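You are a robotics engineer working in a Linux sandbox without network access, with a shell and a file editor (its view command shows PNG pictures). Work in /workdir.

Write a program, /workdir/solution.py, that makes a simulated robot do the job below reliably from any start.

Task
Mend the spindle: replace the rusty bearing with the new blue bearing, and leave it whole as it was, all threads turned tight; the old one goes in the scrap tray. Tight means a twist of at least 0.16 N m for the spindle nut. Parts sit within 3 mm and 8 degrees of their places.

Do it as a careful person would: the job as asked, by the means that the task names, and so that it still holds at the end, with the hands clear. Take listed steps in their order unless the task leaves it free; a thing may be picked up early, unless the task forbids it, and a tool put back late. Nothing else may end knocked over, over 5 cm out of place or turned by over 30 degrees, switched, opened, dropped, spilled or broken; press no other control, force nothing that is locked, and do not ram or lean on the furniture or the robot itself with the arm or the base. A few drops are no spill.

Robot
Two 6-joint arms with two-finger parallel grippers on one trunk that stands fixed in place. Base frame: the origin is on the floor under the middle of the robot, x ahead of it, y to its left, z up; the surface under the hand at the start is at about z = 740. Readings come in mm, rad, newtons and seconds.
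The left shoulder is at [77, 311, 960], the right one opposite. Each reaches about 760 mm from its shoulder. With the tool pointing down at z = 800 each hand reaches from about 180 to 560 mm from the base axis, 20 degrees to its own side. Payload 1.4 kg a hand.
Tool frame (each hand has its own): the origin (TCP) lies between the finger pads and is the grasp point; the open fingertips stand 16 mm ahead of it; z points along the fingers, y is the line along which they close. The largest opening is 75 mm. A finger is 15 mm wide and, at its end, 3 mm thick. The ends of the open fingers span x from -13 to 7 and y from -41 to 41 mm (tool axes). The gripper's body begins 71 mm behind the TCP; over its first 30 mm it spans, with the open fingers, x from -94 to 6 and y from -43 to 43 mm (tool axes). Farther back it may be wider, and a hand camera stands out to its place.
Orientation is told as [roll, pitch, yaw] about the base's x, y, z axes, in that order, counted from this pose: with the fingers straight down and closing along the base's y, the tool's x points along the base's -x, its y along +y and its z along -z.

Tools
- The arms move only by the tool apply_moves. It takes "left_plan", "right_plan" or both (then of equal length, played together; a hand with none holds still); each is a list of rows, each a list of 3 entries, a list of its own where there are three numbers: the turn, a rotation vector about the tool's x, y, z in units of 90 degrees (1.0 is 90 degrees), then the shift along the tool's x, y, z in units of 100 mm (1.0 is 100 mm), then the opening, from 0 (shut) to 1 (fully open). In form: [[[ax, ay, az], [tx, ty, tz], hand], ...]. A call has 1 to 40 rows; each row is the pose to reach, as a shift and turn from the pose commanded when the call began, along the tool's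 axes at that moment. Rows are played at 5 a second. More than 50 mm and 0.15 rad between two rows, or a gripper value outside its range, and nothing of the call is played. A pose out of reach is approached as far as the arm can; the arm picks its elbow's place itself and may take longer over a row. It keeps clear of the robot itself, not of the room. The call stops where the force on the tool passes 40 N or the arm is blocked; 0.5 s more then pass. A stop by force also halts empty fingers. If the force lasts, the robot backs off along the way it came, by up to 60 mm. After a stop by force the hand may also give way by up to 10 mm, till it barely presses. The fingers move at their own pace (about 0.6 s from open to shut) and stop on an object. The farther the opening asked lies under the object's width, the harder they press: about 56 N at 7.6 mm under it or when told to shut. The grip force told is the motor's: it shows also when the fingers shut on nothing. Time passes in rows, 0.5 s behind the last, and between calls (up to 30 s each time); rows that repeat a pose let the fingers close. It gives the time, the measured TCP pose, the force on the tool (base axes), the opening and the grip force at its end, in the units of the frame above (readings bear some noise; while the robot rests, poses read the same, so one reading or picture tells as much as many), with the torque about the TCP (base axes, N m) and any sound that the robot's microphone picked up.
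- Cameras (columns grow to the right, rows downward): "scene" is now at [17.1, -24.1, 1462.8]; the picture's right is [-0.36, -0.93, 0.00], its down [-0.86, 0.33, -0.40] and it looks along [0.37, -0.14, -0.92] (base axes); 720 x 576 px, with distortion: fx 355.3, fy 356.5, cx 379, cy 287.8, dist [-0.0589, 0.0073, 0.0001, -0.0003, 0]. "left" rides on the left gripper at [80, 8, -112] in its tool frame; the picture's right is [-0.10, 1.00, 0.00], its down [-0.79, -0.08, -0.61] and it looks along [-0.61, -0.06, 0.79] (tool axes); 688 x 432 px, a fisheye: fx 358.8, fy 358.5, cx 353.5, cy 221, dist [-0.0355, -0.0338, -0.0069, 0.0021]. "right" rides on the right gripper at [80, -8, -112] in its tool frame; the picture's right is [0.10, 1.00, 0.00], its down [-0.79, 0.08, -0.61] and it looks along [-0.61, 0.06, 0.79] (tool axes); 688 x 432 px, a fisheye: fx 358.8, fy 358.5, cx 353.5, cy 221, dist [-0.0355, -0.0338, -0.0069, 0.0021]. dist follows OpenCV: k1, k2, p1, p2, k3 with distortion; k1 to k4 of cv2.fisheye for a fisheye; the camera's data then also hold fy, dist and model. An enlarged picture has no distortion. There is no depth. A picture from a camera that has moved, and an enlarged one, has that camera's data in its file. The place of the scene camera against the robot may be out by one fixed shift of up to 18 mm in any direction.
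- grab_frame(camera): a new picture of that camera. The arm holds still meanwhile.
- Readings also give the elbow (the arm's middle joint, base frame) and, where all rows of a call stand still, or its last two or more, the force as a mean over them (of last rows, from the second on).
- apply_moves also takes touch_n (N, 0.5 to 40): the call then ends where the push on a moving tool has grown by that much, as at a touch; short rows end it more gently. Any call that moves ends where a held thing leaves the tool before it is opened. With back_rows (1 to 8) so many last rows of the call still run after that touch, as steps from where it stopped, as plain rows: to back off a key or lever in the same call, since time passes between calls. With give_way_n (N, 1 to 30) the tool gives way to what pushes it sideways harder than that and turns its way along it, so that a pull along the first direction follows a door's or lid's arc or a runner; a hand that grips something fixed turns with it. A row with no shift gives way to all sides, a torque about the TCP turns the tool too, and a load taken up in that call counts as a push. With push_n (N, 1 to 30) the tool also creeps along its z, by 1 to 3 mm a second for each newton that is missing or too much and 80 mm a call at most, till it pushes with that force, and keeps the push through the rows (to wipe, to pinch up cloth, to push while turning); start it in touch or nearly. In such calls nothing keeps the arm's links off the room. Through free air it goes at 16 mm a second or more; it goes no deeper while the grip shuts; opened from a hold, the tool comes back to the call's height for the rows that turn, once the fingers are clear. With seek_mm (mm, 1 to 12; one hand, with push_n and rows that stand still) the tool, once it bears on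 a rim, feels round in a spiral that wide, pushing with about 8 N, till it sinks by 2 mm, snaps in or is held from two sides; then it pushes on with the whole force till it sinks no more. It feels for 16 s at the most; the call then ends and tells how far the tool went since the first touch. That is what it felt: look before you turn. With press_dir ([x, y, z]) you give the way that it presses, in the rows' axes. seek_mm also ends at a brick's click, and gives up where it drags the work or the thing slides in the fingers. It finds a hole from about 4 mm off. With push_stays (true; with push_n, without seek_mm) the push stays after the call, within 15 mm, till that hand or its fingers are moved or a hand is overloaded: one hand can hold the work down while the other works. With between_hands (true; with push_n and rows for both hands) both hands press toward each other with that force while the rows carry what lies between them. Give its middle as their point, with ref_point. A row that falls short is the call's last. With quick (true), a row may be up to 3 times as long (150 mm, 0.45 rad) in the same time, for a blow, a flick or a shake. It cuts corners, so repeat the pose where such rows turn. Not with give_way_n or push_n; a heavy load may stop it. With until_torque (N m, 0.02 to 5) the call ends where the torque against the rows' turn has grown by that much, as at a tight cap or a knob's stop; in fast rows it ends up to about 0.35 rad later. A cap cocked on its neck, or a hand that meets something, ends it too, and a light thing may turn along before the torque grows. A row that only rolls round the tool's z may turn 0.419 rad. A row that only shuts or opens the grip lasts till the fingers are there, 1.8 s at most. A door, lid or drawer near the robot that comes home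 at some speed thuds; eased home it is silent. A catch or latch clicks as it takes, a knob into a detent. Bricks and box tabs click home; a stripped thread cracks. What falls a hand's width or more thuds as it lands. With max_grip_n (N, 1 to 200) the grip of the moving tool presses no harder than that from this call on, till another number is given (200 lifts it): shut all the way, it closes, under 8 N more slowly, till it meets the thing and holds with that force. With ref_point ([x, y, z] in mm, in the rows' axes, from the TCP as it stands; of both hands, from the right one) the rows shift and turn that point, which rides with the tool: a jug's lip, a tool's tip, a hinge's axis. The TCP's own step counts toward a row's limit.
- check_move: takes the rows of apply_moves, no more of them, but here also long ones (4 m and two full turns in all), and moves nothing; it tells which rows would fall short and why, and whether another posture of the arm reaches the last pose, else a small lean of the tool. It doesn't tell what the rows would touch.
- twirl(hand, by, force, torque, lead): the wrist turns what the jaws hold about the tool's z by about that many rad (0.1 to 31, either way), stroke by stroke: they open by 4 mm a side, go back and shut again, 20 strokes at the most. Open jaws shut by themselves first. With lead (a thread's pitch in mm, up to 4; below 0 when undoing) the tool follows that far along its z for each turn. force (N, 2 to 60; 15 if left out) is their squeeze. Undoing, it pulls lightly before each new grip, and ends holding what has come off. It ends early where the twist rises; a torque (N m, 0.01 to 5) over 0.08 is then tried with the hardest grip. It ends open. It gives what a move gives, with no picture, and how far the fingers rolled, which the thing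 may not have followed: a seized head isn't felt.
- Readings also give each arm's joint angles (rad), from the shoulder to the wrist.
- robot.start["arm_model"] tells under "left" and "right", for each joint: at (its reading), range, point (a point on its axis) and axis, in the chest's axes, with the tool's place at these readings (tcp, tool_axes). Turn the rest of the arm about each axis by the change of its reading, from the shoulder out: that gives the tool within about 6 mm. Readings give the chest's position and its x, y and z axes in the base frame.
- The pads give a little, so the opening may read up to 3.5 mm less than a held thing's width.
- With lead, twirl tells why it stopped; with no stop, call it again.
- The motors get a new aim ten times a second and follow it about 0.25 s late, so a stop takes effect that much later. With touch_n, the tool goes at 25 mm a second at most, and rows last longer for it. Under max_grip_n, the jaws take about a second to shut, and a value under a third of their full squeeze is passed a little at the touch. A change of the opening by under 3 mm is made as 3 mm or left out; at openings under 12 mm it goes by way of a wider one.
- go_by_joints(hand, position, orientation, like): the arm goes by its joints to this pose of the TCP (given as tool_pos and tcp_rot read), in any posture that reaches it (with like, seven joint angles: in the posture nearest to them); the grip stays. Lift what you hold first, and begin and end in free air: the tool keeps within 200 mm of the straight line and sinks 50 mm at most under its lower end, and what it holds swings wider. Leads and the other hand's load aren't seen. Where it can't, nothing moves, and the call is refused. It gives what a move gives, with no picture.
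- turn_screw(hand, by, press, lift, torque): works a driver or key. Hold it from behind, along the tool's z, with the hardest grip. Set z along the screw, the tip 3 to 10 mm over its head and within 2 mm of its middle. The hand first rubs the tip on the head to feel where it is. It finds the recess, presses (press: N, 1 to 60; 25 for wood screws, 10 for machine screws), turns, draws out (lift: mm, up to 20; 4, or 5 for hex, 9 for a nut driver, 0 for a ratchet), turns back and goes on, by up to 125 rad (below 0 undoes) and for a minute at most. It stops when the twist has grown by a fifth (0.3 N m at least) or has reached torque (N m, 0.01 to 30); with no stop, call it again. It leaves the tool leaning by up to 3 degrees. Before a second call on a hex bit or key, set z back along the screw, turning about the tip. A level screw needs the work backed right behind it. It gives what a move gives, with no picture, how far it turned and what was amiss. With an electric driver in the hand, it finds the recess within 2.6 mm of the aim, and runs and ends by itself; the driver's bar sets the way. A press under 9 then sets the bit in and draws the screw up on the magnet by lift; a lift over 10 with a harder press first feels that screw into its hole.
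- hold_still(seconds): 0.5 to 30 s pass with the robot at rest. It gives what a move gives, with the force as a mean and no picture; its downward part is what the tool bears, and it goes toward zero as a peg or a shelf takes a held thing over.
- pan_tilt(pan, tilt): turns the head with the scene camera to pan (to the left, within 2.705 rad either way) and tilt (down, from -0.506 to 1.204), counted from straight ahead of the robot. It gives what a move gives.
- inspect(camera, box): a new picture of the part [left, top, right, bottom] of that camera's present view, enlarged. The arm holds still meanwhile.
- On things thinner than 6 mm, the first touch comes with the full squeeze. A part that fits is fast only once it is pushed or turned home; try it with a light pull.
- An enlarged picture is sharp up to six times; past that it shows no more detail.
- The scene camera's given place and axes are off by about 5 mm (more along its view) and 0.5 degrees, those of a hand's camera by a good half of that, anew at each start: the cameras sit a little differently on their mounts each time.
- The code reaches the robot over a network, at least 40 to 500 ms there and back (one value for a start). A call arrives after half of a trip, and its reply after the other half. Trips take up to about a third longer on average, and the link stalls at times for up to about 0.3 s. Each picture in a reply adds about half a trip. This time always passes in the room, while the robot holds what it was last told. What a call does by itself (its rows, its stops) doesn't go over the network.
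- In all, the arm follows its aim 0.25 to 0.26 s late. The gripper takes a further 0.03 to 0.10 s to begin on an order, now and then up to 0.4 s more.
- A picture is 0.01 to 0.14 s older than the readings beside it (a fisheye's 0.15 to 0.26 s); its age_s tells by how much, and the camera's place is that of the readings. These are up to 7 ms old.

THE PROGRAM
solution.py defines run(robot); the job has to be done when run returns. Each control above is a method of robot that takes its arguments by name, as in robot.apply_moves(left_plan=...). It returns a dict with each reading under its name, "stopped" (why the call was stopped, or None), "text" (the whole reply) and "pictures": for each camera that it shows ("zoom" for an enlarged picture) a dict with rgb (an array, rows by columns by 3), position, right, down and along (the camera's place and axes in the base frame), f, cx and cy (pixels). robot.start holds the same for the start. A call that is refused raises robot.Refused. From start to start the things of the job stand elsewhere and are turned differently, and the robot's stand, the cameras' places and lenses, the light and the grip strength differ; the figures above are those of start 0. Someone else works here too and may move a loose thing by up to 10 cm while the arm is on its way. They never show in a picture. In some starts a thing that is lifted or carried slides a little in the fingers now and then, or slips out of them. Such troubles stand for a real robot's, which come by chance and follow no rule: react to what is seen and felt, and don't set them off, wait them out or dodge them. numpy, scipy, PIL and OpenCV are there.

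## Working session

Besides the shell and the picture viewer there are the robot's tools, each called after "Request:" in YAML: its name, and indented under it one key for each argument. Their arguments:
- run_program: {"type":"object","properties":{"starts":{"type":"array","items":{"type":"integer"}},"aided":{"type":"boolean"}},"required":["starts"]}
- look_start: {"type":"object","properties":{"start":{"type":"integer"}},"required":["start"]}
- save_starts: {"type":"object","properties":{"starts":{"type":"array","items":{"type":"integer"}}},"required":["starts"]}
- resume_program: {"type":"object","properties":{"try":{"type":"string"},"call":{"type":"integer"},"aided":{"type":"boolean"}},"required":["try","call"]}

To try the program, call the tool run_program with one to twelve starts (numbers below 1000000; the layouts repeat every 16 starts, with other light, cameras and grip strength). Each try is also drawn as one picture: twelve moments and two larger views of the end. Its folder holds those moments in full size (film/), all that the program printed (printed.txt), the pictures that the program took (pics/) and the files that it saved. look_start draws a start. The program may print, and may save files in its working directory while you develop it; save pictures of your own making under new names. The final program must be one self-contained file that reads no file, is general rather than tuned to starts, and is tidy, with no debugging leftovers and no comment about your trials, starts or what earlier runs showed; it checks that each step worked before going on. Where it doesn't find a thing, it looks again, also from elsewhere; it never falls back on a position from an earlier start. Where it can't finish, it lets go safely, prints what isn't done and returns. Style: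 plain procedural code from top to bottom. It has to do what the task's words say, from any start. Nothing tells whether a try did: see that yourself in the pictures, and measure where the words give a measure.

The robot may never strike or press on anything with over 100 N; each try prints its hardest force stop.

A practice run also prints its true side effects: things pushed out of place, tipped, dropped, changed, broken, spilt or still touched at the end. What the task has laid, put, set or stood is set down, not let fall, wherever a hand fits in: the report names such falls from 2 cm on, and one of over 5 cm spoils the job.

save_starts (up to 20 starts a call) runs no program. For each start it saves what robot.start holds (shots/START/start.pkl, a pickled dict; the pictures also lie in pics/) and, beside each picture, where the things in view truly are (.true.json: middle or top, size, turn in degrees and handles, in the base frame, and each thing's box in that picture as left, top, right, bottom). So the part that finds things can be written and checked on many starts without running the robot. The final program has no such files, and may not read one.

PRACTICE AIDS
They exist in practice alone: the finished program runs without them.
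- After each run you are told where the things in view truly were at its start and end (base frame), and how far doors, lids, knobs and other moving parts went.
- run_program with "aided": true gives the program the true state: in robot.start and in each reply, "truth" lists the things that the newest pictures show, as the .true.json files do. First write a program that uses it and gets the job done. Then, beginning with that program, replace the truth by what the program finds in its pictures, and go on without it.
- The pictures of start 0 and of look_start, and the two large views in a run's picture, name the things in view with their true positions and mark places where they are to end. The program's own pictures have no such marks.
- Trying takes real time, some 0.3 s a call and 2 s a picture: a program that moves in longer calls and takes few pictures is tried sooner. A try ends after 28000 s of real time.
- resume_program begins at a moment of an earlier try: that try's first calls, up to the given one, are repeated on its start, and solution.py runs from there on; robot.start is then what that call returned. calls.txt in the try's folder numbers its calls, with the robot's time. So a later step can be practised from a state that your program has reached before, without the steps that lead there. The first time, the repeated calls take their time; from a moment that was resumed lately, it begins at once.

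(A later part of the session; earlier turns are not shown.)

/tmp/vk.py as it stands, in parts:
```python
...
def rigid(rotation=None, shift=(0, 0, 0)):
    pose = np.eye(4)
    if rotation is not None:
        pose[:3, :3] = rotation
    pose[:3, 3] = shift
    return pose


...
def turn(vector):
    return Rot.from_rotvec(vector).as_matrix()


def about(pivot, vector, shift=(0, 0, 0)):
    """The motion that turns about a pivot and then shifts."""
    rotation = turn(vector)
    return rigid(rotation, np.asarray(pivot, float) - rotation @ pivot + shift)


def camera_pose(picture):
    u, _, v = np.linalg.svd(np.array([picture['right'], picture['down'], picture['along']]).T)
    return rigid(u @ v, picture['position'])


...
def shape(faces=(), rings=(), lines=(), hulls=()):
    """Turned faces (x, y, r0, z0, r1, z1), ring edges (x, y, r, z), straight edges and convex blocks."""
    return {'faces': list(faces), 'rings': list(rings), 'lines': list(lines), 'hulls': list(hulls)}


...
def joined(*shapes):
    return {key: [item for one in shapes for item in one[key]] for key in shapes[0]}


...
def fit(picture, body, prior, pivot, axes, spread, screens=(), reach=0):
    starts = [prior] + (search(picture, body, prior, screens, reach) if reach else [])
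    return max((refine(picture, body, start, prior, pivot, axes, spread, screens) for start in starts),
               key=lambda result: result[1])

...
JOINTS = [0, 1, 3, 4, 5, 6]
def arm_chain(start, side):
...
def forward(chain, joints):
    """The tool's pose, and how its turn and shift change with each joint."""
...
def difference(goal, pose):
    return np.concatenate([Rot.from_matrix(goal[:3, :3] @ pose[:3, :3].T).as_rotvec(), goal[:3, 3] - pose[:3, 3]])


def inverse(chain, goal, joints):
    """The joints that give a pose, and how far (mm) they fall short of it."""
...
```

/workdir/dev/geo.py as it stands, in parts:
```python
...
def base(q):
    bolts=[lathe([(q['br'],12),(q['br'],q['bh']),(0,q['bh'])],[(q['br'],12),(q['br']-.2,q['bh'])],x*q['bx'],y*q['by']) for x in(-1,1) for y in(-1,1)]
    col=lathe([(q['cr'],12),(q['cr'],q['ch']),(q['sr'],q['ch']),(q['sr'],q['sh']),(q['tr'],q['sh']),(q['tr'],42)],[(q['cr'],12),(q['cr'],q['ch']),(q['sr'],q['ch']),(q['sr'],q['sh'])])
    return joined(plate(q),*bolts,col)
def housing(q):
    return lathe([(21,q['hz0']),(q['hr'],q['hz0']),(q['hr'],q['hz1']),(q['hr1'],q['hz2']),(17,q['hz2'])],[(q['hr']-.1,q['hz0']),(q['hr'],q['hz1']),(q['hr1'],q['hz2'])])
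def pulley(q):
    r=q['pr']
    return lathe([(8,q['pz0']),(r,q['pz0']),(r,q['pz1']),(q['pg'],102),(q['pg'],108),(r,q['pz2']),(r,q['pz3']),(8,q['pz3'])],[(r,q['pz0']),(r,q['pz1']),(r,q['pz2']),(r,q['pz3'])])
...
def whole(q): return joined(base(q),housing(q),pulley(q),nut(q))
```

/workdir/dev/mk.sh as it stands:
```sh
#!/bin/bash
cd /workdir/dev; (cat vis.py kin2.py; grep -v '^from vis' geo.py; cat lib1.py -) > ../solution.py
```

```bash
cd /workdir/dev; cat > lib2.py <<'E'

import pickle, time, os
np.set_printoptions(precision=2, suppress=True, linewidth=170)
DOWN = np.diag([-1.0, 1.0, -1.0])
UP = np.array([0, 0, 1.0])
inv = np.linalg.inv
def rv(T): return np.degrees(Rot.from_matrix(T[:3,:3]).as_rotvec())

def facing(point, yaw, lean):
    return rigid(Rot.from_euler('xyz', [0, -lean, yaw], degrees=True).as_matrix() @ DOWN, point)

def raised(pose, height):
    return rigid(shift=UP * height) @ pose

def fingers(width):
    lines, hulls = [], []
    for s in (-1, 1):
        def at(x, y, z):
            return x, s * (width / 2 + y), z
        lines += [(at(-10.2, -0.2, 8), at(-43.4, 1.8, -29)), (at(5, 0.3, 16), at(-2, 0.3, 16)),
                  (at(6, 0.3, 16), at(6, 2, 16)), (at(7, 3.2, 12), at(7, 7.6, -12.4)),
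                  (at(7, 7.6, -12.4), at(7.3, 21.9, -47))]
        for corners in ([(7, 0, 16.5), (-6, 0, 16.5), (7, 3.5, 16.5), (-6, 3.5, 16.5), (8, 0, -12), (-30, 0, -12), (8, 8.5, -12), (-30, 8.5, -12)],
                        [(8, 0, -12), (-30, 0, -12), (8, 8.5, -12), (-30, 8.5, -12), (9, 1, -72), (-80, 1, -72), (9, 32, -72), (-80, 32, -72)]):
            hulls.append(ConvexHull([at(*c) for c in corners]).equations)
    hulls.append(ConvexHull([(x, y, z) for x in (-94, 9) for y in (-70, 70) for z in (-60, -100)]).equations)
    return shape(lines=lines), shape(hulls=hulls)

def new_hand(robot, side):
    rot = [-28.44,-31.36,91.76] if side == 'left' else [-30.57,-27.72,81.09]
    given = rigid(turn(np.radians(rot)), [80, 8 if side == 'left' else -8, -112])
    hand = {'side': side, 'opening': 1.0, 'chain': arm_chain(robot.start, side), 'given': given, 'mount': given,
            'error': np.zeros(9), 'doubt': np.diag([0.01, 0.01, 0.01, 0.02, 0.03, 0.04, 5, 5, 5]) ** 2}
    note(hand, robot.start)
    hand['aim'] = hand['read']
    return hand

def note(hand, reply):
    side = hand['side']
    read = rigid(Rot.from_euler('xyz', reply[side + '_tcp_rot']).as_matrix() @ DOWN, reply[side + '_tool_pos'])
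    hand.update(read=read, width=reply[side + '_gripper_width'], force=np.array(reply[side + '_force']),
                joints=inverse(hand['chain'], read, np.array(reply[side + '_joint angles'])[JOINTS])[0],
                torque=np.array(reply[side+'_wrist_torque']), grip=reply[side+'_grip_force'],clock=reply['clock'])
    return reply

def where(hand):
    return rigid(shift=hand['error'][6:]) @ forward(hand['chain'], hand['joints'] + hand['error'][:6])[0]

def joints_for(hand, pose, joints):
    offsets, shift = hand['error'][:6], hand['error'][6:]
    joints, short = inverse(hand['chain'], rigid(shift=-shift) @ pose, joints + offsets)
    return joints - offsets, short

def learn(hand, pose):
    slope = np.hstack([forward(hand['chain'], hand['joints'] + hand['error'][:6])[1], np.eye(6)[:, 3:]])
    doubt = hand['doubt'] + np.diag([0.0015] * 6 + [0.5] * 3) ** 2
    gain = doubt @ slope.T @ inv(slope @ doubt @ slope.T + np.diag([0.002] * 3 + [0.2] * 3) ** 2)
    for _ in range(1):
        hand['error'] = hand['error'] + gain @ difference(pose, where(hand))
    hand['doubt'] = doubt - gain @ slope @ doubt

def row(change, opening):
    return [list(Rot.from_matrix(change[:3, :3]).as_rotvec() / (np.pi / 2)), list(change[:3, 3] / 100), opening]

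def show(hand, tag, reply=None):
    w=where(hand); e=Rot.from_matrix(w[:3,:3]@DOWN).as_euler('xyz',degrees=True)
    print(f"{hand['clock']:6.1f} {tag:7s}", w[:3,3].round(1), e.round(1), 'F', hand['force'].round(0), 'T', hand['torque'], 'w', hand['width'], hand['grip'], ((reply or {}).get('stopped') or '')[:90])

FRICTION = np.array([4, 11.5, 8.5, 5.5, 7.5, 6.5]) / 1000

def play(robot, hand, poses, trim=False, quiet=False, rest=0, **options):
    chain, joints = hand['chain'], hand['joints']
    lead = inverse(chain, hand['aim'], joints)[0] - joints
    low, high = (np.minimum(-FRICTION, lead), np.maximum(FRICTION, lead)) if trim else (-FRICTION, FRICTION)
    rows = []
    for pose in poses:
        target = joints_for(hand, pose, joints)[0]
        lead = np.clip(lead + (1 if trim else 8) * (target - joints), low, high)
        joints = target
        aim = forward(chain, joints + lead)[0]
        rows.append(row(inv(hand['aim']) @ aim, hand['opening']))
    reply = note(hand, robot.apply_moves(**{hand['side'] + '_plan': rows + rows[-1:] * rest}, **options))
    hand['aim'] = hand['read'] if reply['stopped'] else aim
    if not quiet: show(hand, 'move', reply)
    return reply

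def line(start, goal, pace=25):
    gap = difference(goal, start)
    count = int(max(1, np.ceil(np.linalg.norm(gap[3:]) / pace), np.ceil(np.linalg.norm(gap[:3]) / 0.1)))
    return [rigid(turn(gap[:3] * k / count) @ start[:3, :3], start[:3, 3] + gap[3:] * k / count) for k in range(1, count + 1)]

def move(robot, hand, goal, pace=25, **options):
    return play(robot, hand, line(where(hand), goal, pace), **options)

def off(hand, goal):
    return np.linalg.norm(difference(goal, where(hand)) * (60, 60, 30, 1, 1, 0.6))

def settle(robot, hand, goal, near=0.8, tries=7, pace=25):
    L=[]
    if off(hand, goal) > 4:
        move(robot, hand, goal, pace, quiet=True)
    for n in range(tries):
        L.append(round(float(off(hand, goal)),1))
        if off(hand, goal) < near * (1 + 0.15 * n):
            break
        move(robot, hand, goal, trim=True, quiet=True)
    show(hand, f'settle', {'stopped':str(L)})

def jaws(robot, hand, opening, **options):
    hand['opening'] = opening
    reply = note(hand, robot.apply_moves(**{hand['side'] + '_plan': [row(np.eye(4), opening)] * 4}, **options))
    if reply['stopped']: hand['aim'] = hand['read']
    show(hand, 'jaws', reply)

def photo(robot, hand, box=(210, 0, 490, 280)):
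    picture = dict(robot.inspect(camera=hand['side'], box=list(box))['pictures']['zoom'])
    hand['read'] = camera_pose(picture) @ inv(hand['given'])
    hand['joints'] = inverse(hand['chain'], hand['read'], hand['joints'])[0]
    return picture

def calibrate(robot, hand):
    before = hand['read']
    picture = photo(robot, hand, (210, 100, 490, 380))
    print('given', (inv(before) @ camera_pose(picture))[:3,3], rv(inv(before) @ camera_pose(picture)))
    prior = inv(hand['given'])
    pose, share = fit(picture, fingers(hand['width'])[0], prior, np.zeros(3), prior[:3, :3], np.array([0.004] * 3 + [3] * 3), reach=30)
    hand['mount'] = inv(pose)
    print('mount', round(share, 2), hand['mount'][:3, 3])

def sight(robot, hand, body, place, reach=0, picture=None, spread=(0.06,8)):
    picture = picture or photo(robot, hand)
    eye = inv(where(hand) @ hand['mount'])
    tool = inv(hand['mount'])
    pose, share = fit(picture, body, eye @ place, tool[:3, 3], eye[:3, :3], np.repeat(spread, 3), [(fingers(hand['width'])[1], tool)], reach)
    old = where(hand)
    seen = place @ inv(pose) @ tool
    learn(hand, seen)
    new = where(hand)
    print('       sight', round(share, 2), 'chg', rv(seen@inv(old)), seen[:3,3]-old[:3,3], 'left', (seen[:3,3]-new[:3,3]), 'at', new[:3,3]-place[:3,3], 'err', (hand['error'][:6]*1000).round(0), hand['error'][6:].round(1))
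    LOG.append(dict(read=hand['read'],true=seen,share=share,joints=hand['joints'],aim=hand['aim'],cam=place@inv(pose)))
    return picture

def snap(robot, hand, tag, box=(210, 0, 490, 280)):
    p = photo(robot, hand, box)
    keep(hand, p, tag)
    return p
def keep(hand, p, tag):
    p = {k:v for k,v in p.items() if k!='gradients'}
    save('v_'+tag, p, where(hand) @ hand['mount'], hand['mount'], hand['width'])

LOG=[]
def truth(r, *names):
    for t in r.get('truth', []):
        if 'centre' in t and (not names or any(n in t['name'] for n in names)): print('       truth', t['name'], t['centre'], t['yaw'], t['tilt'], t['size'], t['foot_top_z'])
def save(name, *things): pickle.dump(things, open(name + '.pkl', 'wb'))

def arc(start, centre, angle, rise=0):
    count = int(np.ceil(abs(np.radians(angle)) / 0.115))
    return [about(centre, UP * np.radians(angle) * k / count, UP * rise * k / count) @ start for k in range(1, count + 1)]
def load(path): return pickle.load(open('/workdir/runs/'+path+'.pkl','rb'))
E
sed -i 's/lib1.py/lib2.py/' mk.sh
./mk.sh <<'E'
def run(robot):
    h=new_hand(robot,'left')
    c=[t for t in robot.start['truth'] if t['name']=='spindle housing'][0]['centre']
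    sp=np.array([c[0],c[1],740.]); place=rigid(shift=sp)
    b=np.degrees(np.arctan2(sp[1]-300,sp[0]-60))
    full=whole(Q); most=joined(base(Q),housing(Q),pulley(Q))
    settle(robot,h,facing(sp+[-50,0,200],b,15),3)
    calibrate(robot,h)
    sight(robot,h,full,place,100)
    for yaw in (0,80,-90):
        settle(robot,h,facing(sp+[0,0,160],b+yaw,11),2)
        sight(robot,h,full,place,20)
    jaws(robot,h,0.75)
    z=133.5
    for k in range(16):
        g=facing(sp+[0,0,z],b-90,11)
        settle(robot,h,g,1.0)
        jaws(robot,h,0,max_grip_n=40)
        if abs(h['width']-30.3)>1.5: 
            jaws(robot,h,0.75); z+=1; continue
        path=arc(g,sp,180,0.75)
        play(robot,h,path)
        z0=where(h)[2,3]
        move(robot,h,raised(path[-1],8),4)
        if where(h)[2,3]-z0>4:
            print('OFF',k); break
        move(robot,h,path[-1],4)
        jaws(robot,h,0.75)
        z+=0.6
        play(robot,h,arc(raised(path[-1],3),sp,-180))
        truth(robot.grab_frame(camera='left'),'nut','pulley')
    move(robot,h,raised(where(h),30),8)
    snap(robot,h,'nutoff')
    truth(robot.grab_frame(camera='left'))
    save('a',h,sp,b)
E
```

```text
(no output)
```

Request:
run_program:
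  starts: [8,0]
  aided: true

```text
start 8: the program ran to its end; ended at 267 s after 120 calls; force stops 0; side effects: spindle nut is still touched; picture: runs/012_start8/film.png
truly, at the start (base frame, mm): blue bearing middle [319.0, 76.0, 746.0], turned 3.0 degrees; spindle housing middle [430.0, 150.0, 807.0], turned -90.0 degrees; belt pulley middle [430.0, 150.0, 841.0], turned -90.0 degrees; spindle nut middle [430.0, 150.0, 861.0], turned -90.0 degrees; scrap tray top [477.0, -2.0, 744.0], turned 113.0 degrees; scrap tray middle [477.0, -2.0, 753.0], turned 113.0 degrees
truly, at the end (base frame, mm): blue bearing middle [319.0, 76.0, 746.0], turned 3.0 degrees; spindle housing middle [430.0, 150.0, 807.0], turned -90.0 degrees; belt pulley middle [430.0, 150.0, 841.0], turned -90.0 degrees; spindle nut middle [428.0, 151.0, 901.0], turned -98.0 degrees; scrap tray top [477.0, -2.0, 744.0], turned 113.0 degrees; scrap tray middle [477.0, -2.0, 753.0], turned 113.0 degrees; spindle leaflet middle [721.0, 216.0, 873.0], turned -92.0 degrees
[  0.1 -11.   67.7] F [ 4. -2.  0.] T [ 0.   -0.05 -0.02] w 30.3 36.0 
 225.4 jaws    [429.4 149.7 880.1] [  0.1 -10.8  67.8] F [ 2. -2. -0.] T [ 0.07  0.05 -0.01] w 56.6 0.1 
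 231.8 move    [429.4 149.2 880.8] [  -0.1  -10.8 -112.1] F [-3.  1. -0.] T [ 0.01 -0.02  0.03] w 56.6 0.0 
       truth belt pulley [430.0, 150.0, 841.0] -90.0 0 [50.0, 50.0, 23.0] [830.0, 853.0]
       truth spindle nut [430.0, 150.0, 869.0] -98.0 0 [32.0, 32.0, 14.0] [862.0, 876.0]
 233.0 settle  [430.6 149.8 880.7] [   0.   -11.1 -112.3] F [-1. -0.  0.] T [0.05 0.   0.07] w 56.6 0.1 [1.3, 0.9]
 235.3 jaws    [429.4 149.8 879.8] [  -0.3  -11.3 -112.3] F [ 3. -2.  2.] T [ 0.08  0.15 -0.02] w 30.3 35.2 
 241.6 move    [429.7 151.5 880.2] [  0.3 -11.2  67.5] F [-9.  3. -2.] T [-0.11 -0.33 -0.1 ] w 30.3 35.6 
 242.9 move    [429.1 149.7 881.7] [  0.3 -11.1  67.5] F [ 2. -1. -5.] T [-0.11 -0.19 -0.09] w 30.3 35.4 
 243.8 move    [430.2 151.6 880.8] [  0.1 -11.   67.7] F [ 5. -3.  3.] T [ 0.07 -0.04  0.01] w 30.3 35.6 
 245.4 jaws    [427.7 151.8 878.5] [  0.5 -10.9  67.9] F [ 0. -0. -0.] T [ 0.04 -0.01 -0.04] w 56.2 0.1 
 251.8 move    [429.9 150.2 882.3] [  -0.3  -10.9 -112.2] F [-5.  2. -1.] T [ 0.   -0.1   0.06] w 56.2 0.1 
       truth belt pulley [430.0, 150.0, 841.0] -90.0 0 [50.0, 50.0, 23.0] [830.0, 853.0]
       truth spindle nut [430.0, 150.0, 870.0] 82.0 0 [32.0, 32.0, 14.0] [863.0, 877.0]
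 254.8 settle  [430.  149.6 879.6] [  -0.   -11.1 -112.2] F [ 3. -2.  2.] T [ 0.01 -0.01 -0.01] w 56.2 0.1 [1.4, 1.5, 1.4, 0.5]
 257.0 jaws    [429.3 149.4 877.6] [  -0.   -10.9 -112. ] F [ 4. -2.  1.] T [-0.05  0.15  0.03] w 30.3 35.1 
 263.3 move    [428.8 150.8 877.9] [  0.5 -11.3  67.7] F [-6.  3. -2.] T [-0.12 -0.04 -0.06] w 30.3 35.9 
 264.6 move    [428.9 150.6 883. ] [  0.5 -10.9  68. ] F [ 1. -0. -2.] T [-0.01 -0.03 -0.08] w 30.3 35.5 
OFF 11
 266.1 move    [427.6 151.3 908.8] [  1.1 -10.7  67.9] F [ 0. -0. -2.] T [ 0.02 -0.05 -0.04] w 30.3 35.9 
       truth blue bearing [319.0, 76.0, 746.0] 3.0 0 [42.0, 42.0, 12.0] [740.0, 752.0]
       truth spindle housing [430.0, 150.0, 807.0] -90.0 0 [54.0, 54.0, 55.0] [780.0, 835.0]
       truth belt pulley [430.0, 150.0, 841.0] -90.0 0 [50.0, 50.0, 23.0] [830.0, 853.0]
       truth spindle nut [428.0, 151.0, 901.0] -98.0 1 [32.0, 32.0, 14.0] [894.0, 908.0]
       truth scrap tray [477.0, -2.0, 753.0] 113.0 0 [150.0, 110.0, 26.0] [740.0, 766.0]
       truth spindle leaflet [721.0, 216.0, 873.0] -92.0 0 [420.0, 193.0, 265.0] [740.0, 1005.0]

start 0: the program ran to its end; ended at 288 s after 131 calls; force stops 0; side effects: none; picture: runs/012_start0/film.png
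truly, at the start (base frame, mm): blue bearing middle [273.0, 11.0, 746.0], turned 130.0 degrees; spindle housing middle [380.0, 50.0, 807.0], turned -90.0 degrees; belt pulley middle [380.0, 50.0, 841.0], turned -90.0 degrees; spindle nut middle [380.0, 50.0, 861.0], turned -90.0 degrees; scrap tray top [432.0, -107.0, 744.0], turned -133.0 degrees; scrap tray middle [432.0, -107.0, 753.0], turned -133.0 degrees
truly, at the end (base frame, mm): 
] [  -0.2  -11.  -128.3] F [-2.  2.  1.] T [ 0.   -0.01  0.06] w 56.4 0.1 [1.9, 0.9]
 230.4 jaws    [379.7  49.9 878. ] [  -0.2  -11.  -128.6] F [ 2. -1.  2.] T [ 0.05  0.12 -0.02] w 30.4 34.0 
 236.8 move    [380.8  51.2 878.6] [  0.1 -11.2  51.7] F [-2.  2. -1.] T [ 0.    0.06 -0.1 ] w 30.4 34.0 
 238.1 move    [378.8  50.2 879.6] [  0.2 -11.1  51.8] F [-2.  2. -6.] T [ 0.01  0.06 -0.12] w 30.4 33.4 
 239.1 move    [380.5  50.8 879.2] [  0.1 -11.2  52. ] F [ 2. -1. -2.] T [ 0.11  0.08 -0.01] w 30.4 33.8 
 240.8 jaws    [380.7  50.9 879.4] [ -0.1 -11.2  52.1] F [ 2. -1.  0.] T [ 0.1  -0.02 -0.06] w 56.4 0.1 
 247.2 move    [380.5  48.4 882.1] [   0.1  -11.1 -127.9] F [-4.  3.  0.] T [ 0.   -0.06  0.06] w 56.4 0.0 
       truth belt pulley [380.0, 50.0, 841.0] -90.0 0 [50.0, 50.0, 23.0] [830.0, 853.0]
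       truth spindle nut [380.0, 50.0, 869.0] -84.0 0 [32.0, 32.0, 14.0] [862.0, 876.0]
 250.5 settle  [379.9  50.2 879.1] [  -0.1  -10.8 -128.3] F [-3.  3. -1.] T [-0.03 -0.01  0.01] w 56.4 0.0 [2.3, 1.5, 1.4, 0.5]
 252.8 jaws    [380.2  50.7 880. ] [  -0.1  -10.8 -128.1] F [-3.  2. -0.] T [-0.06 -0.1  -0.03] w 30.4 33.5 
 259.3 move    [381.4  51.4 880.6] [  0.2 -11.1  51.7] F [ 3. -2.  3.] T [-0.27 -0.27 -0.08] w 30.4 33.8 
 260.4 move    [379.1  50.2 881.7] [  0.4 -11.   51.7] F [-2.  3. -6.] T [-0.26 -0.34 -0.08] w 30.4 33.8 
 261.5 move    [381.3  51.1 880.8] [  0.2 -11.1  52.1] F [ 4. -2.  2.] T [-0.06 -0.12  0.02] w 30.4 34.1 
 263.3 jaws    [380.8  50.9 880.3] [  0.2 -11.1  52.1] F [ 3. -2.  1.] T [ 0.05  0.04 -0.03] w 56.4 0.1 
 269.6 move    [378.4  48.9 882.6] [  -0.3  -11.1 -128.1] F [-6.  5. -2.] T [-0.03 -0.02  0.07] w 56.4 0.0 
       truth belt pulley [380.0, 50.0, 841.0] -90.0 0 [50.0, 50.0, 23.0] [830.0, 853.0]
       truth spindle nut [380.0, 50.0, 870.0] 96.0 0 [32.0, 32.0, 14.0] [863.0, 877.0]
 273.8 settle  [379.3  50.6 879. ] [  -0.3  -11.1 -127.8] F [ 0.  0. -1.] T [ 0.   -0.03 -0.02] w 56.4 0.0 [2.5, 2.6, 1.7, 1.6, 1.2]
 276.4 jaws    [380.2  50.5 878.8] [  -0.2  -11.  -127.8] F [-2.  1.  0.] T [ 0.03 -0.06 -0.01] w 30.4 33.8 
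 282.7 move    [382.2  51.9 878.6] [  0.3 -11.7  52. ] F [ 2. -2.  1.] T [-0.09  0.   -0.02] w 30.4 33.9 
 284.0 move    [379.2  51.4 883.3] [  0.7 -11.5  52.1] F [-0.  0. -3.] T [ 0.05 -0.12 -0.02] w 30.4 33.3 
OFF 11
 287.1 move    [378.7  52.3 910.8] [  1.  -11.2  52.1] F [ 0. -0. -1.] T [-0.02  0.    0.01] w 0.0 43.6 stopped in row 4 (left hand): the held thing left the tool; the commanded pose is now the
```

```bash
cd /workdir; head -32 runs/012_start8/printed.txt | cut -c1-190; grep "truth spindle nut" runs/012_start8/printed.txt; tail -5 runs/012_start0/printed.txt; ls runs/012_start0/pics runs/012_start8/pics | grep png | tr '\n' ' '
```

```text
   2.0 settle  [380.  151.7 939.6] [  0.3 -14.6 -22. ] F [-3.  2.  0.] T [-0.04  0.08 -0.02] w 75.1 0.1 [1.8]
given [  79.31    7.93 -111.16] [-28.42 -31.33  91.74]
mount 0.9 [  85.77    9.9  -117.58]
       sight 0.79 chg [1.79 0.53 0.9 ] [ 0.54  2.62 -1.6 ] left [ 0.02 -0.01 -0.1 ] at [-48.73   3.97 197.42] err [ 1.  5.  2. 14. 28. 10.] [ 2.5 -2.7  1. ]
   5.4 settle  [431.2 149.6 899.5] [ -0.3 -11.  -22. ] F [-9.  3. -2.] T [ 0.   -0.09  0.01] w 75.1 0.0 [2.7, 1.3]
       sight 0.79 chg [ 0.19  0.07 -0.23] [-0.55 -1.42 -0.2 ] left [-0.01 -0.07 -0.01] at [  1.89  -2.04 159.64] err [ 9.  5.  3. 16. 30. 14.] [ 3.6 -1.5  0.8]
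   9.6 settle  [430.4 149.3 898.6] [ -0.2 -11.   58. ] F [-3.  0. -2.] T [-0.01 -0.04 -0.08] w 75.1 0.0 [1.2]
       sight 0.76 chg [-0.22  0.16 -0.28] [-0.05 -0.38  0.33] left [0.03 0.01 0.02] at [  0.84  -0.71 158.8 ] err [ 6.  4.  2. 16. 27.  9.] [ 3.6 -2.4  0.8]
  16.8 settle  [429.3 149.3 898.8] [  -0.2  -11.  -112.3] F [-2.  0. -1.] T [ 0.03 -0.06  0.07] w 75.1 0.2 [1.2]
       sight 0.75 chg [ 0.12 -0.22  0.22] [0.01 0.94 0.09] left [-0.03  0.04 -0.01] at [  0.34   0.14 158.7 ] err [ 5.  4.  3. 15. 29. 10.] [ 3.2 -2.1  0.6]
  19.0 jaws    [429.  150.2 899.1] [  -0.3  -10.9 -112.1] F [-2.  2. -0.] T [-0.01 -0.01  0.01] w 55.9 0.0 
  22.7 settle  [429.7 149.8 872.4] [   0.   -11.  -112.2] F [ 3. -0. -1.] T [-0.04  0.03  0.03] w 55.9 0.0 [1.8, 2.1, 2.0, 0.7]
  25.2 jaws    [429.6 150.3 872.8] [   0.   -10.9 -112.1] F [ 4. -0.  0.] T [0.   0.01 0.01] w 30.7 36.6 
  31.6 move    [429.5 151.4 872.9] [  0.3 -11.3  67.8] F [-5.  2.  0.] T [-0.12 -0.19 -0.11] w 30.3 33.8 
  32.9 move    [428.4 150.7 874.6] [  0.3 -11.2  67.8] F [ 1. -1. -6.] T [-0.04 -0.22 -0.03] w 30.3 34.3 
  33.8 move    [429.9 150.9 873. ] [  0.1 -11.2  67.9] F [-2.  1.  2.] T [-0.03 -0.04 -0.04] w 30.3 33.6 
  35.5 jaws    [430.5 150.3 873.5] [ -0.1 -11.2  68. ] F [ 1. -1. -0.] T [ 0.08  0.01 -0.03] w 56.2 0.0 
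  41.8 move    [430.5 149.9 876.5] [   0.   -11.  -112.2] F [-6.  2. -1.] T [ 0.02 -0.03  0.01] w 56.2 0.1 
       truth belt pulley [430.0, 150.0, 841.0] -90.0 0 [50.0, 50.0, 23.0] [830.0, 853.0]
       truth spindle nut [430.0, 150.0, 861.0] 83.0 0 [32.0, 32.0, 14.0] [854.0, 868.0]
  43.8 settle  [429.3 149.7 873.2] [  -0.1  -11.  -112.1] F [ 2. -1.  1.] T [-0.02  0.07  0.  ] w 56.2 0.0 [1.6, 2.0, 1.0]
  46.1 jaws    [428.9 149.7 870.5] [  -0.1  -11.1 -112.2] F [-4.  2. -0.] T [-0.07 -0.19 -0.02] w 30.3 36.6 
  52.4 move    [428.9 150.7 871.7] [  0.3 -11.2  67.7] F [-4.  2. -2.] T [-0.06  0.23 -0.07] w 30.3 36.6 
  53.7 move    [427.9 150.1 872.6] [  0.5 -11.   67.7] F [-8.  3. -8.] T [-0.05 -0.1  -0.12] w 30.3 36.3 
  54.6 move    [429.4 150.3 871.9] [  0.2 -11.   67.9] F [-5.  1. -4.] T [ 0.03 -0.07 -0.03] w 30.3 36.7 
  56.4 jaws    [429.6 150.3 873.6] [  0.3 -10.9  67.9] F [-0.  0. -2.] T [ 0.01 -0.05 -0.05] w 56.6 0.1 
  62.8 move    [428.8 148.3 877.1] [  -0.3  -11.1 -112.2] F [-6.  3. -1.] T [ 0.   -0.07  0.06] w 56.6 0.1 
       truth belt pulley [430.0, 150.0, 841.0] -90.0 0 [50.0, 50.0, 23.0] [830.0, 853.0]
       truth spindle nut [430.0, 150.0, 862.0] -97.0 0 [32.0, 32.0, 14.0] [855.0, 869.0]
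  64.9 settle  [430.7 150.8 874.7] [   0.   -11.2 -112. ] F [ 2. -1.  2.] T [0.03 0.04 0.08] w 56.6 0.1 [2.6, 1.9, 1.1]
  67.4 jaws    [429.6 151.  872.6] [  -0.2  -11.1 -112.3] F [-0. -1.  2.] T [0.06 0.04 0.05] w 30.3 36.4 
  73.7 move    [429.1 150.  873.6] [  0.4 -11.2  67.6] F [-5.  1. -1.] T [-0.09  0.03 -0.12] w 30.3 36.1 
       truth spindle nut [430.0, 150.0, 861.0] 83.0 0 [32.0, 32.0, 14.0] [854.0, 868.0]
       truth spindle nut [430.0, 150.0, 862.0] -97.0 0 [32.0, 32.0, 14.0] [855.0, 869.0]
       truth spindle nut [430.0, 150.0, 863.0] 84.0 0 [32.0, 32.0, 14.0] [856.0, 870.0]
       truth spindle nut [430.0, 150.0, 864.0] -96.0 0 [32.0, 32.0, 14.0] [857.0, 871.0]
       truth spindle nut [430.0, 150.0, 865.0] 83.0 0 [32.0, 32.0, 14.0] [858.0, 872.0]
       truth spindle nut [430.0, 150.0, 866.0] -97.0 0 [32.0, 32.0, 14.0] [859.0, 873.0]
       truth spindle nut [430.0, 150.0, 867.0] 82.0 0 [32.0, 32.0, 14.0] [860.0, 874.0]
       truth spindle nut [430.0, 150.0, 868.0] -98.0 0 [32.0, 32.0, 14.0] [861.0, 875.0]
       truth spindle nut [430.0, 150.0, 868.0] 82.0 0 [32.0, 32.0, 14.0] [861.0, 875.0]
       truth spindle nut [430.0, 150.0, 869.0] -98.0 0 [32.0, 32.0, 14.0] [862.0, 876.0]
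       truth spindle nut [430.0, 150.0, 870.0] 82.0 0 [32.0, 32.0, 14.0] [863.0, 877.0]
       truth spindle nut [428.0, 151.0, 901.0] -98.0 1 [32.0, 32.0, 14.0] [894.0, 908.0]
 276.4 jaws    [380.2  50.5 878.8] [  -0.2  -11.  -127.8] F [-2.  1.  0.] T [ 0.03 -0.06 -0.01] w 30.4 33.8 
 282.7 move    [382.2  51.9 878.6] [  0.3 -11.7  52. ] F [ 2. -2.  1.] T [-0.09  0.   -0.02] w 30.4 33.9 
 284.0 move    [379.2  51.4 883.3] [  0.7 -11.5  52.1] F [-0.  0. -3.] T [ 0.05 -0.12 -0.02] w 30.4 33.3 
OFF 11
 287.1 move    [378.7  52.3 910.8] [  1.  -11.2  52.1] F [ 0. -0. -1.] T [-0.02  0.    0.01] w 0.0 43.6 stopped in row 4 (left hand): the held thing left the tool; the commanded pose is now the 
000_left.png 000_right.png 000_scene.png 002_zoom.png 003_zoom.png 006_zoom.png 010_zoom.png 013_zoom.png 028_left.png 041_left.png 052_left.png 063_left.png 074_left.png 089_left.png 104_left.png 114_left.png 127_left.png 137_left.png 148_left.png 158_zoom.png 159_left.png 000_left.png 000_right.png 000_scene.png 002_zoom.png 003_zoom.png 007_zoom.png 009_zoom.png 012_zoom.png 027_left.png 038_left.png 049_left.png 060_left.png 070_left.png 086_left.png 097_left.png 107_left.png 116_left.png 126_left.png 135_left.png 144_zoom.png 145_left.png 
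```

View /workdir/runs/012_start0/film.png

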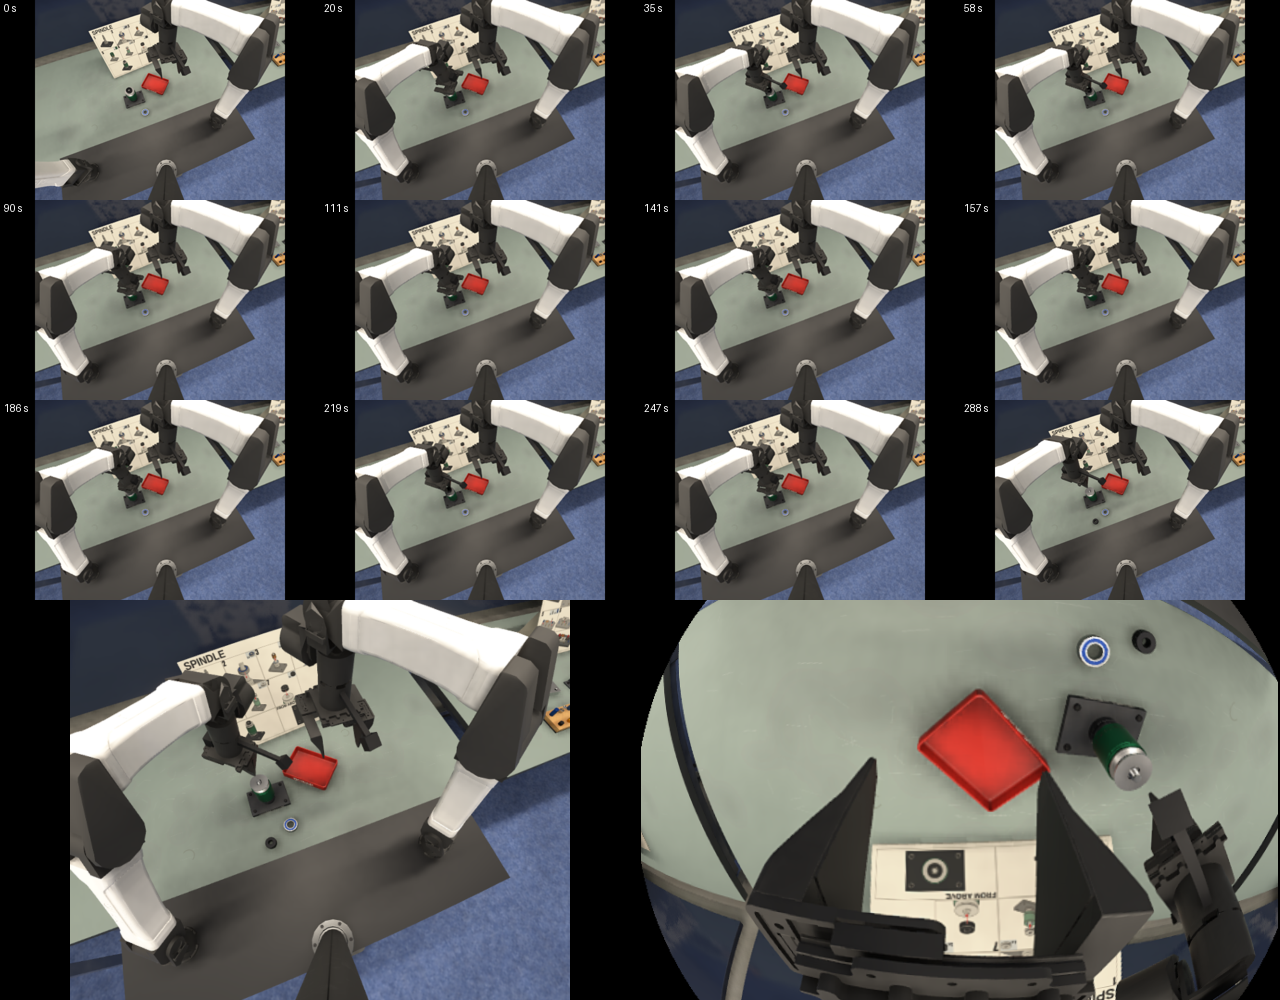

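```bash
cd /workdir/dev; cat >> lib2.py <<'E'
def bearing_of(p): return np.degrees(np.arctan2(p[1]-300,p[0]-60))
def T(robot,*names): truth(robot.grab_frame(camera='left'),*names)
def stow(robot,h,site,height,lean,top):
    y=bearing_of(site)
    move(robot,h,facing([*where(h)[:2,3],top],bearing_of(where(h)[:2,3]),lean))
    move(robot,h,facing([*site,top],y,lean))
    settle(robot,h,facing([*site,740+height+12],y,lean),1.5)
    move(robot,h,facing([*site,740+height-6],y,lean),3,touch_n=6)
    jaws(robot,h,min(1,(h['width']+20)/75))
    move(robot,h,raised(where(h),60))
    jaws(robot,h,1)
E
./mk.sh <<'E'
def run(robot):
    h,sp,b=load('012_start8/a'); note(h,robot.start); place=rigid(shift=sp)
    most=joined(base(Q),housing(Q),pulley(Q))
    stow(robot,h,(380,260),15,11,930)
    snap(robot,h,'nut1'); T(robot,'nut')
    for k,(d,yaw,lean) in enumerate([([-30,0,175],0,15),([0,0,165],70,5),([0,0,160],0,11)]):
        move(robot,h,facing([*where(h)[:2,3],920],b,15))
        settle(robot,h,facing(sp+d,b+yaw,lean),2)
        keep(h,sight(robot,h,most,place,30),f'pul{k}')
    settle(robot,h,facing(sp+[0,0,113.5],b,11))
    jaws(robot,h,0,max_grip_n=40)
    snap(robot,h,'pulgrip')
    move(robot,h,facing(sp+[0,0,170],b,11),5)
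    snap(robot,h,'pulheld'); T(robot,'pulley','housing')
    stow(robot,h,(460,280),23.5,11,930)
    snap(robot,h,'pul_b'); T(robot,'pulley')
    most=joined(base(Q),housing(Q))
    for k,(d,yaw,lean) in enumerate([([-30,0,175],0,15),([0,0,160],70,5),([0,0,150],0,15)]):
        move(robot,h,facing([*where(h)[:2,3],920],b,15))
        settle(robot,h,facing(sp+d,b+yaw,lean),2)
        keep(h,sight(robot,h,most,place,30),f'hou{k}')
    settle(robot,h,facing(sp+[0,0,85],b,15))
    jaws(robot,h,0,max_grip_n=40)
    for z in (95,110,140,185):
        move(robot,h,facing(sp+[0,0,z],b,15),5)
        if z in (110,185): snap(robot,h,f'houheld{z}')
    T(robot)
    stow(robot,h,(440,370),45,15,930)
    snap(robot,h,'hou_b'); T(robot,'housing')
    most=base(Q)
    for k,(d,yaw,lean) in enumerate([([-30,0,175],0,15),([0,0,160],70,5),([-20,0,140],0,-5),([0,0,150],0,15)]):
        move(robot,h,facing([*where(h)[:2,3],920],b,15))
        settle(robot,h,facing(sp+d,b+yaw,lean),2)
        keep(h,sight(robot,h,most,place,30),f'in{k}')
    T(robot)
    save('a',h,sp,b)
E
tail -3 ../runs/012_start8/calls.txt
```

```text
118 266.1 s apply_moves
119 266.4 s inspect
120 266.6 s grab_frame
```

Request:
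resume_program:
  try: "runs/012_start8"
  call: 118
  aided: true

```text
start 8: the program ran to its end; ended at 397 s after 99 calls; force stops 0; side effects: none; picture: runs/013_start8/film.png
truly, at the start (base frame, mm): blue bearing middle [319.0, 76.0, 746.0], turned 3.0 degrees; spindle housing middle [430.0, 150.0, 807.0], turned -90.0 degrees; belt pulley middle [430.0, 150.0, 841.0], turned -90.0 degrees; spindle nut middle [430.0, 150.0, 861.0], turned -90.0 degrees; scrap tray top [477.0, -2.0, 744.0], turned 113.0 degrees; scrap tray middle [477.0, -2.0, 753.0], turned 113.0 degrees
truly, at the end (base frame, mm): blue bearing middle [319.0, 76.0, 746.0], turned 3.0 degrees; bearing spacer middle [430.0, 150.0, 806.0], turned -90.0 degrees; blue bearing middle [430.0, 150.0, 824.0], turned -90.0 degrees; spindle housing middle [435.0, 369.0, 767.0], turned -57.0 degrees; belt pulley middle [457.0, 279.0, 751.0], turned -71.0 degrees; spindle nut middle [377.0, 259.0, 747.0], turned -176.0 degrees; rusty bearing middle [430.0, 150.0, 788.0], turned -90.0 degrees; scrap tray top [477.0, -2.0, 744.0], turned 113.0 degrees; scrap tray middle [477.0, -2.0, 753.0], turned 113.0 degrees; spindle leaflet middle [721.0, 216.0, 873.0], turned -92.0 degrees
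3.5  10. ] F [-1. -0. -2.] T [ 0.03 -0.04  0.02] w 73.3 0.1 
       truth spindle housing [435.0, 369.0, 767.0] -57.0 0 [54.0, 54.0, 55.0] [740.0, 795.0]
 375.7 move    [433.9 370.4 918.8] [ -0.2 -14.5 -22.1] F [-2. -1. -3.] T [ 0.07 -0.07  0.08] w 73.3 0.0 
 379.1 settle  [401.2 149.1 915.4] [ -0.  -15.1 -22.1] F [-7.  4. -3.] T [-0.12 -0.08 -0.06] w 73.3 0.1 [6.0, 1.6]
       sight 0.68 chg [-0.64 -0.51 -0.27] [-0.97  2.18 -0.47] left [-0.12  0.21 -0.09] at [-28.68   1.   175.33] err [ 5. -8.  3. 24. 25. 11.] [ 4.3 -0.2 -4.5]
 380.6 move    [398.6 152.4 916.8] [ -0.1 -14.7 -22.1] F [-4.  3. -2.] T [-0.01 -0.04 -0.02] w 73.3 0.1 
 384.8 settle  [429.3 150.2 899.6] [ 0.1 -4.9 47.7] F [-7.  1. -1.] T [ 0.02 -0.08 -0.06] w 73.3 0.0 [2.0, 0.8]
       sight 0.66 chg [ 0.01 -0.16 -0.24] [-0.47 -0.75  0.38] left [-0.04 -0.02  0.01] at [  0.02  -0.45 160.09] err [  7. -10.   3.  24.  26.  10.] [ 4.1 -0.2 -4.8]
 388.8 move    [427.5 150.2 917.6] [ -0.1 -14.2 -22.4] F [ 6. -3.  2.] T [0.07 0.   0.13] w 73.3 0.0 
 391.2 settle  [409.5 150.1 879.5] [  0.1   5.1 -22.2] F [-7.  3. -1.] T [-0.02 -0.07 -0.06] w 73.3 0.0 [2.1, 0.6]
       sight 0.65 chg [ 1.03 -0.09  0.46] [ 3.26 -2.5  -0.23] left [ 0.28 -0.28 -0.03] at [-16.67  -2.44 139.16] err [ 10. -12.   3.  26.  33.  18.] [ 7.5 -2.6 -5.9]
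 393.2 move    [412.2 148.5 918.6] [ -0.2 -14.2 -22.2] F [ 4. -3. -0.] T [0.04 0.05 0.08] w 73.3 0.1 
 396.1 settle  [428.7 150.4 887.1] [ -0.  -14.7 -22.1] F [ 3. -2. -1.] T [ 0.04  0.04 -0.03] w 73.3 0.1 [3.0, 3.1, 2.3]
       sight 0.61 chg [ 0.54  0.58 -0.16] [-2.   -1.13  0.25] left [-0.05 -0.1   0.11] at [ -2.35  -0.85 147.12] err [11. -9.  6. 27. 35. 16.] [ 7.  -4.  -3.6]
       truth blue bearing [319.0, 76.0, 746.0] 3.0 0 [42.0, 42.0, 12.0] [740.0, 752.0]
       truth bearing spacer [430.0, 150.0, 806.0] -90.0 0 [28.0, 28.0, 24.0] [794.0, 818.0]
       truth blue bearing [430.0, 150.0, 824.0] -90.0 0 [42.0, 42.0, 12.0] [818.0, 830.0]
       truth spindle housing [435.0, 369.0, 767.0] -57.0 0 [54.0, 54.0, 55.0] [740.0, 795.0]
       truth belt pulley [457.0, 279.0, 751.0] -71.0 0 [50.0, 50.0, 23.0] [740.0, 763.0]
       truth spindle nut [377.0, 259.0, 747.0] -176.0 0 [32.0, 32.0, 14.0] [740.0, 754.0]
       truth rusty bearing [430.0, 150.0, 788.0] -90.0 0 [42.0, 42.0, 12.0] [782.0, 794.0]
       truth scrap tray [477.0, -2.0, 753.0] 113.0 0 [150.0, 110.0, 26.0] [740.0, 766.0]
       truth spindle leaflet [721.0, 216.0, 873.0] -92.0 0 [420.0, 193.0, 265.0] [740.0, 1005.0]
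```

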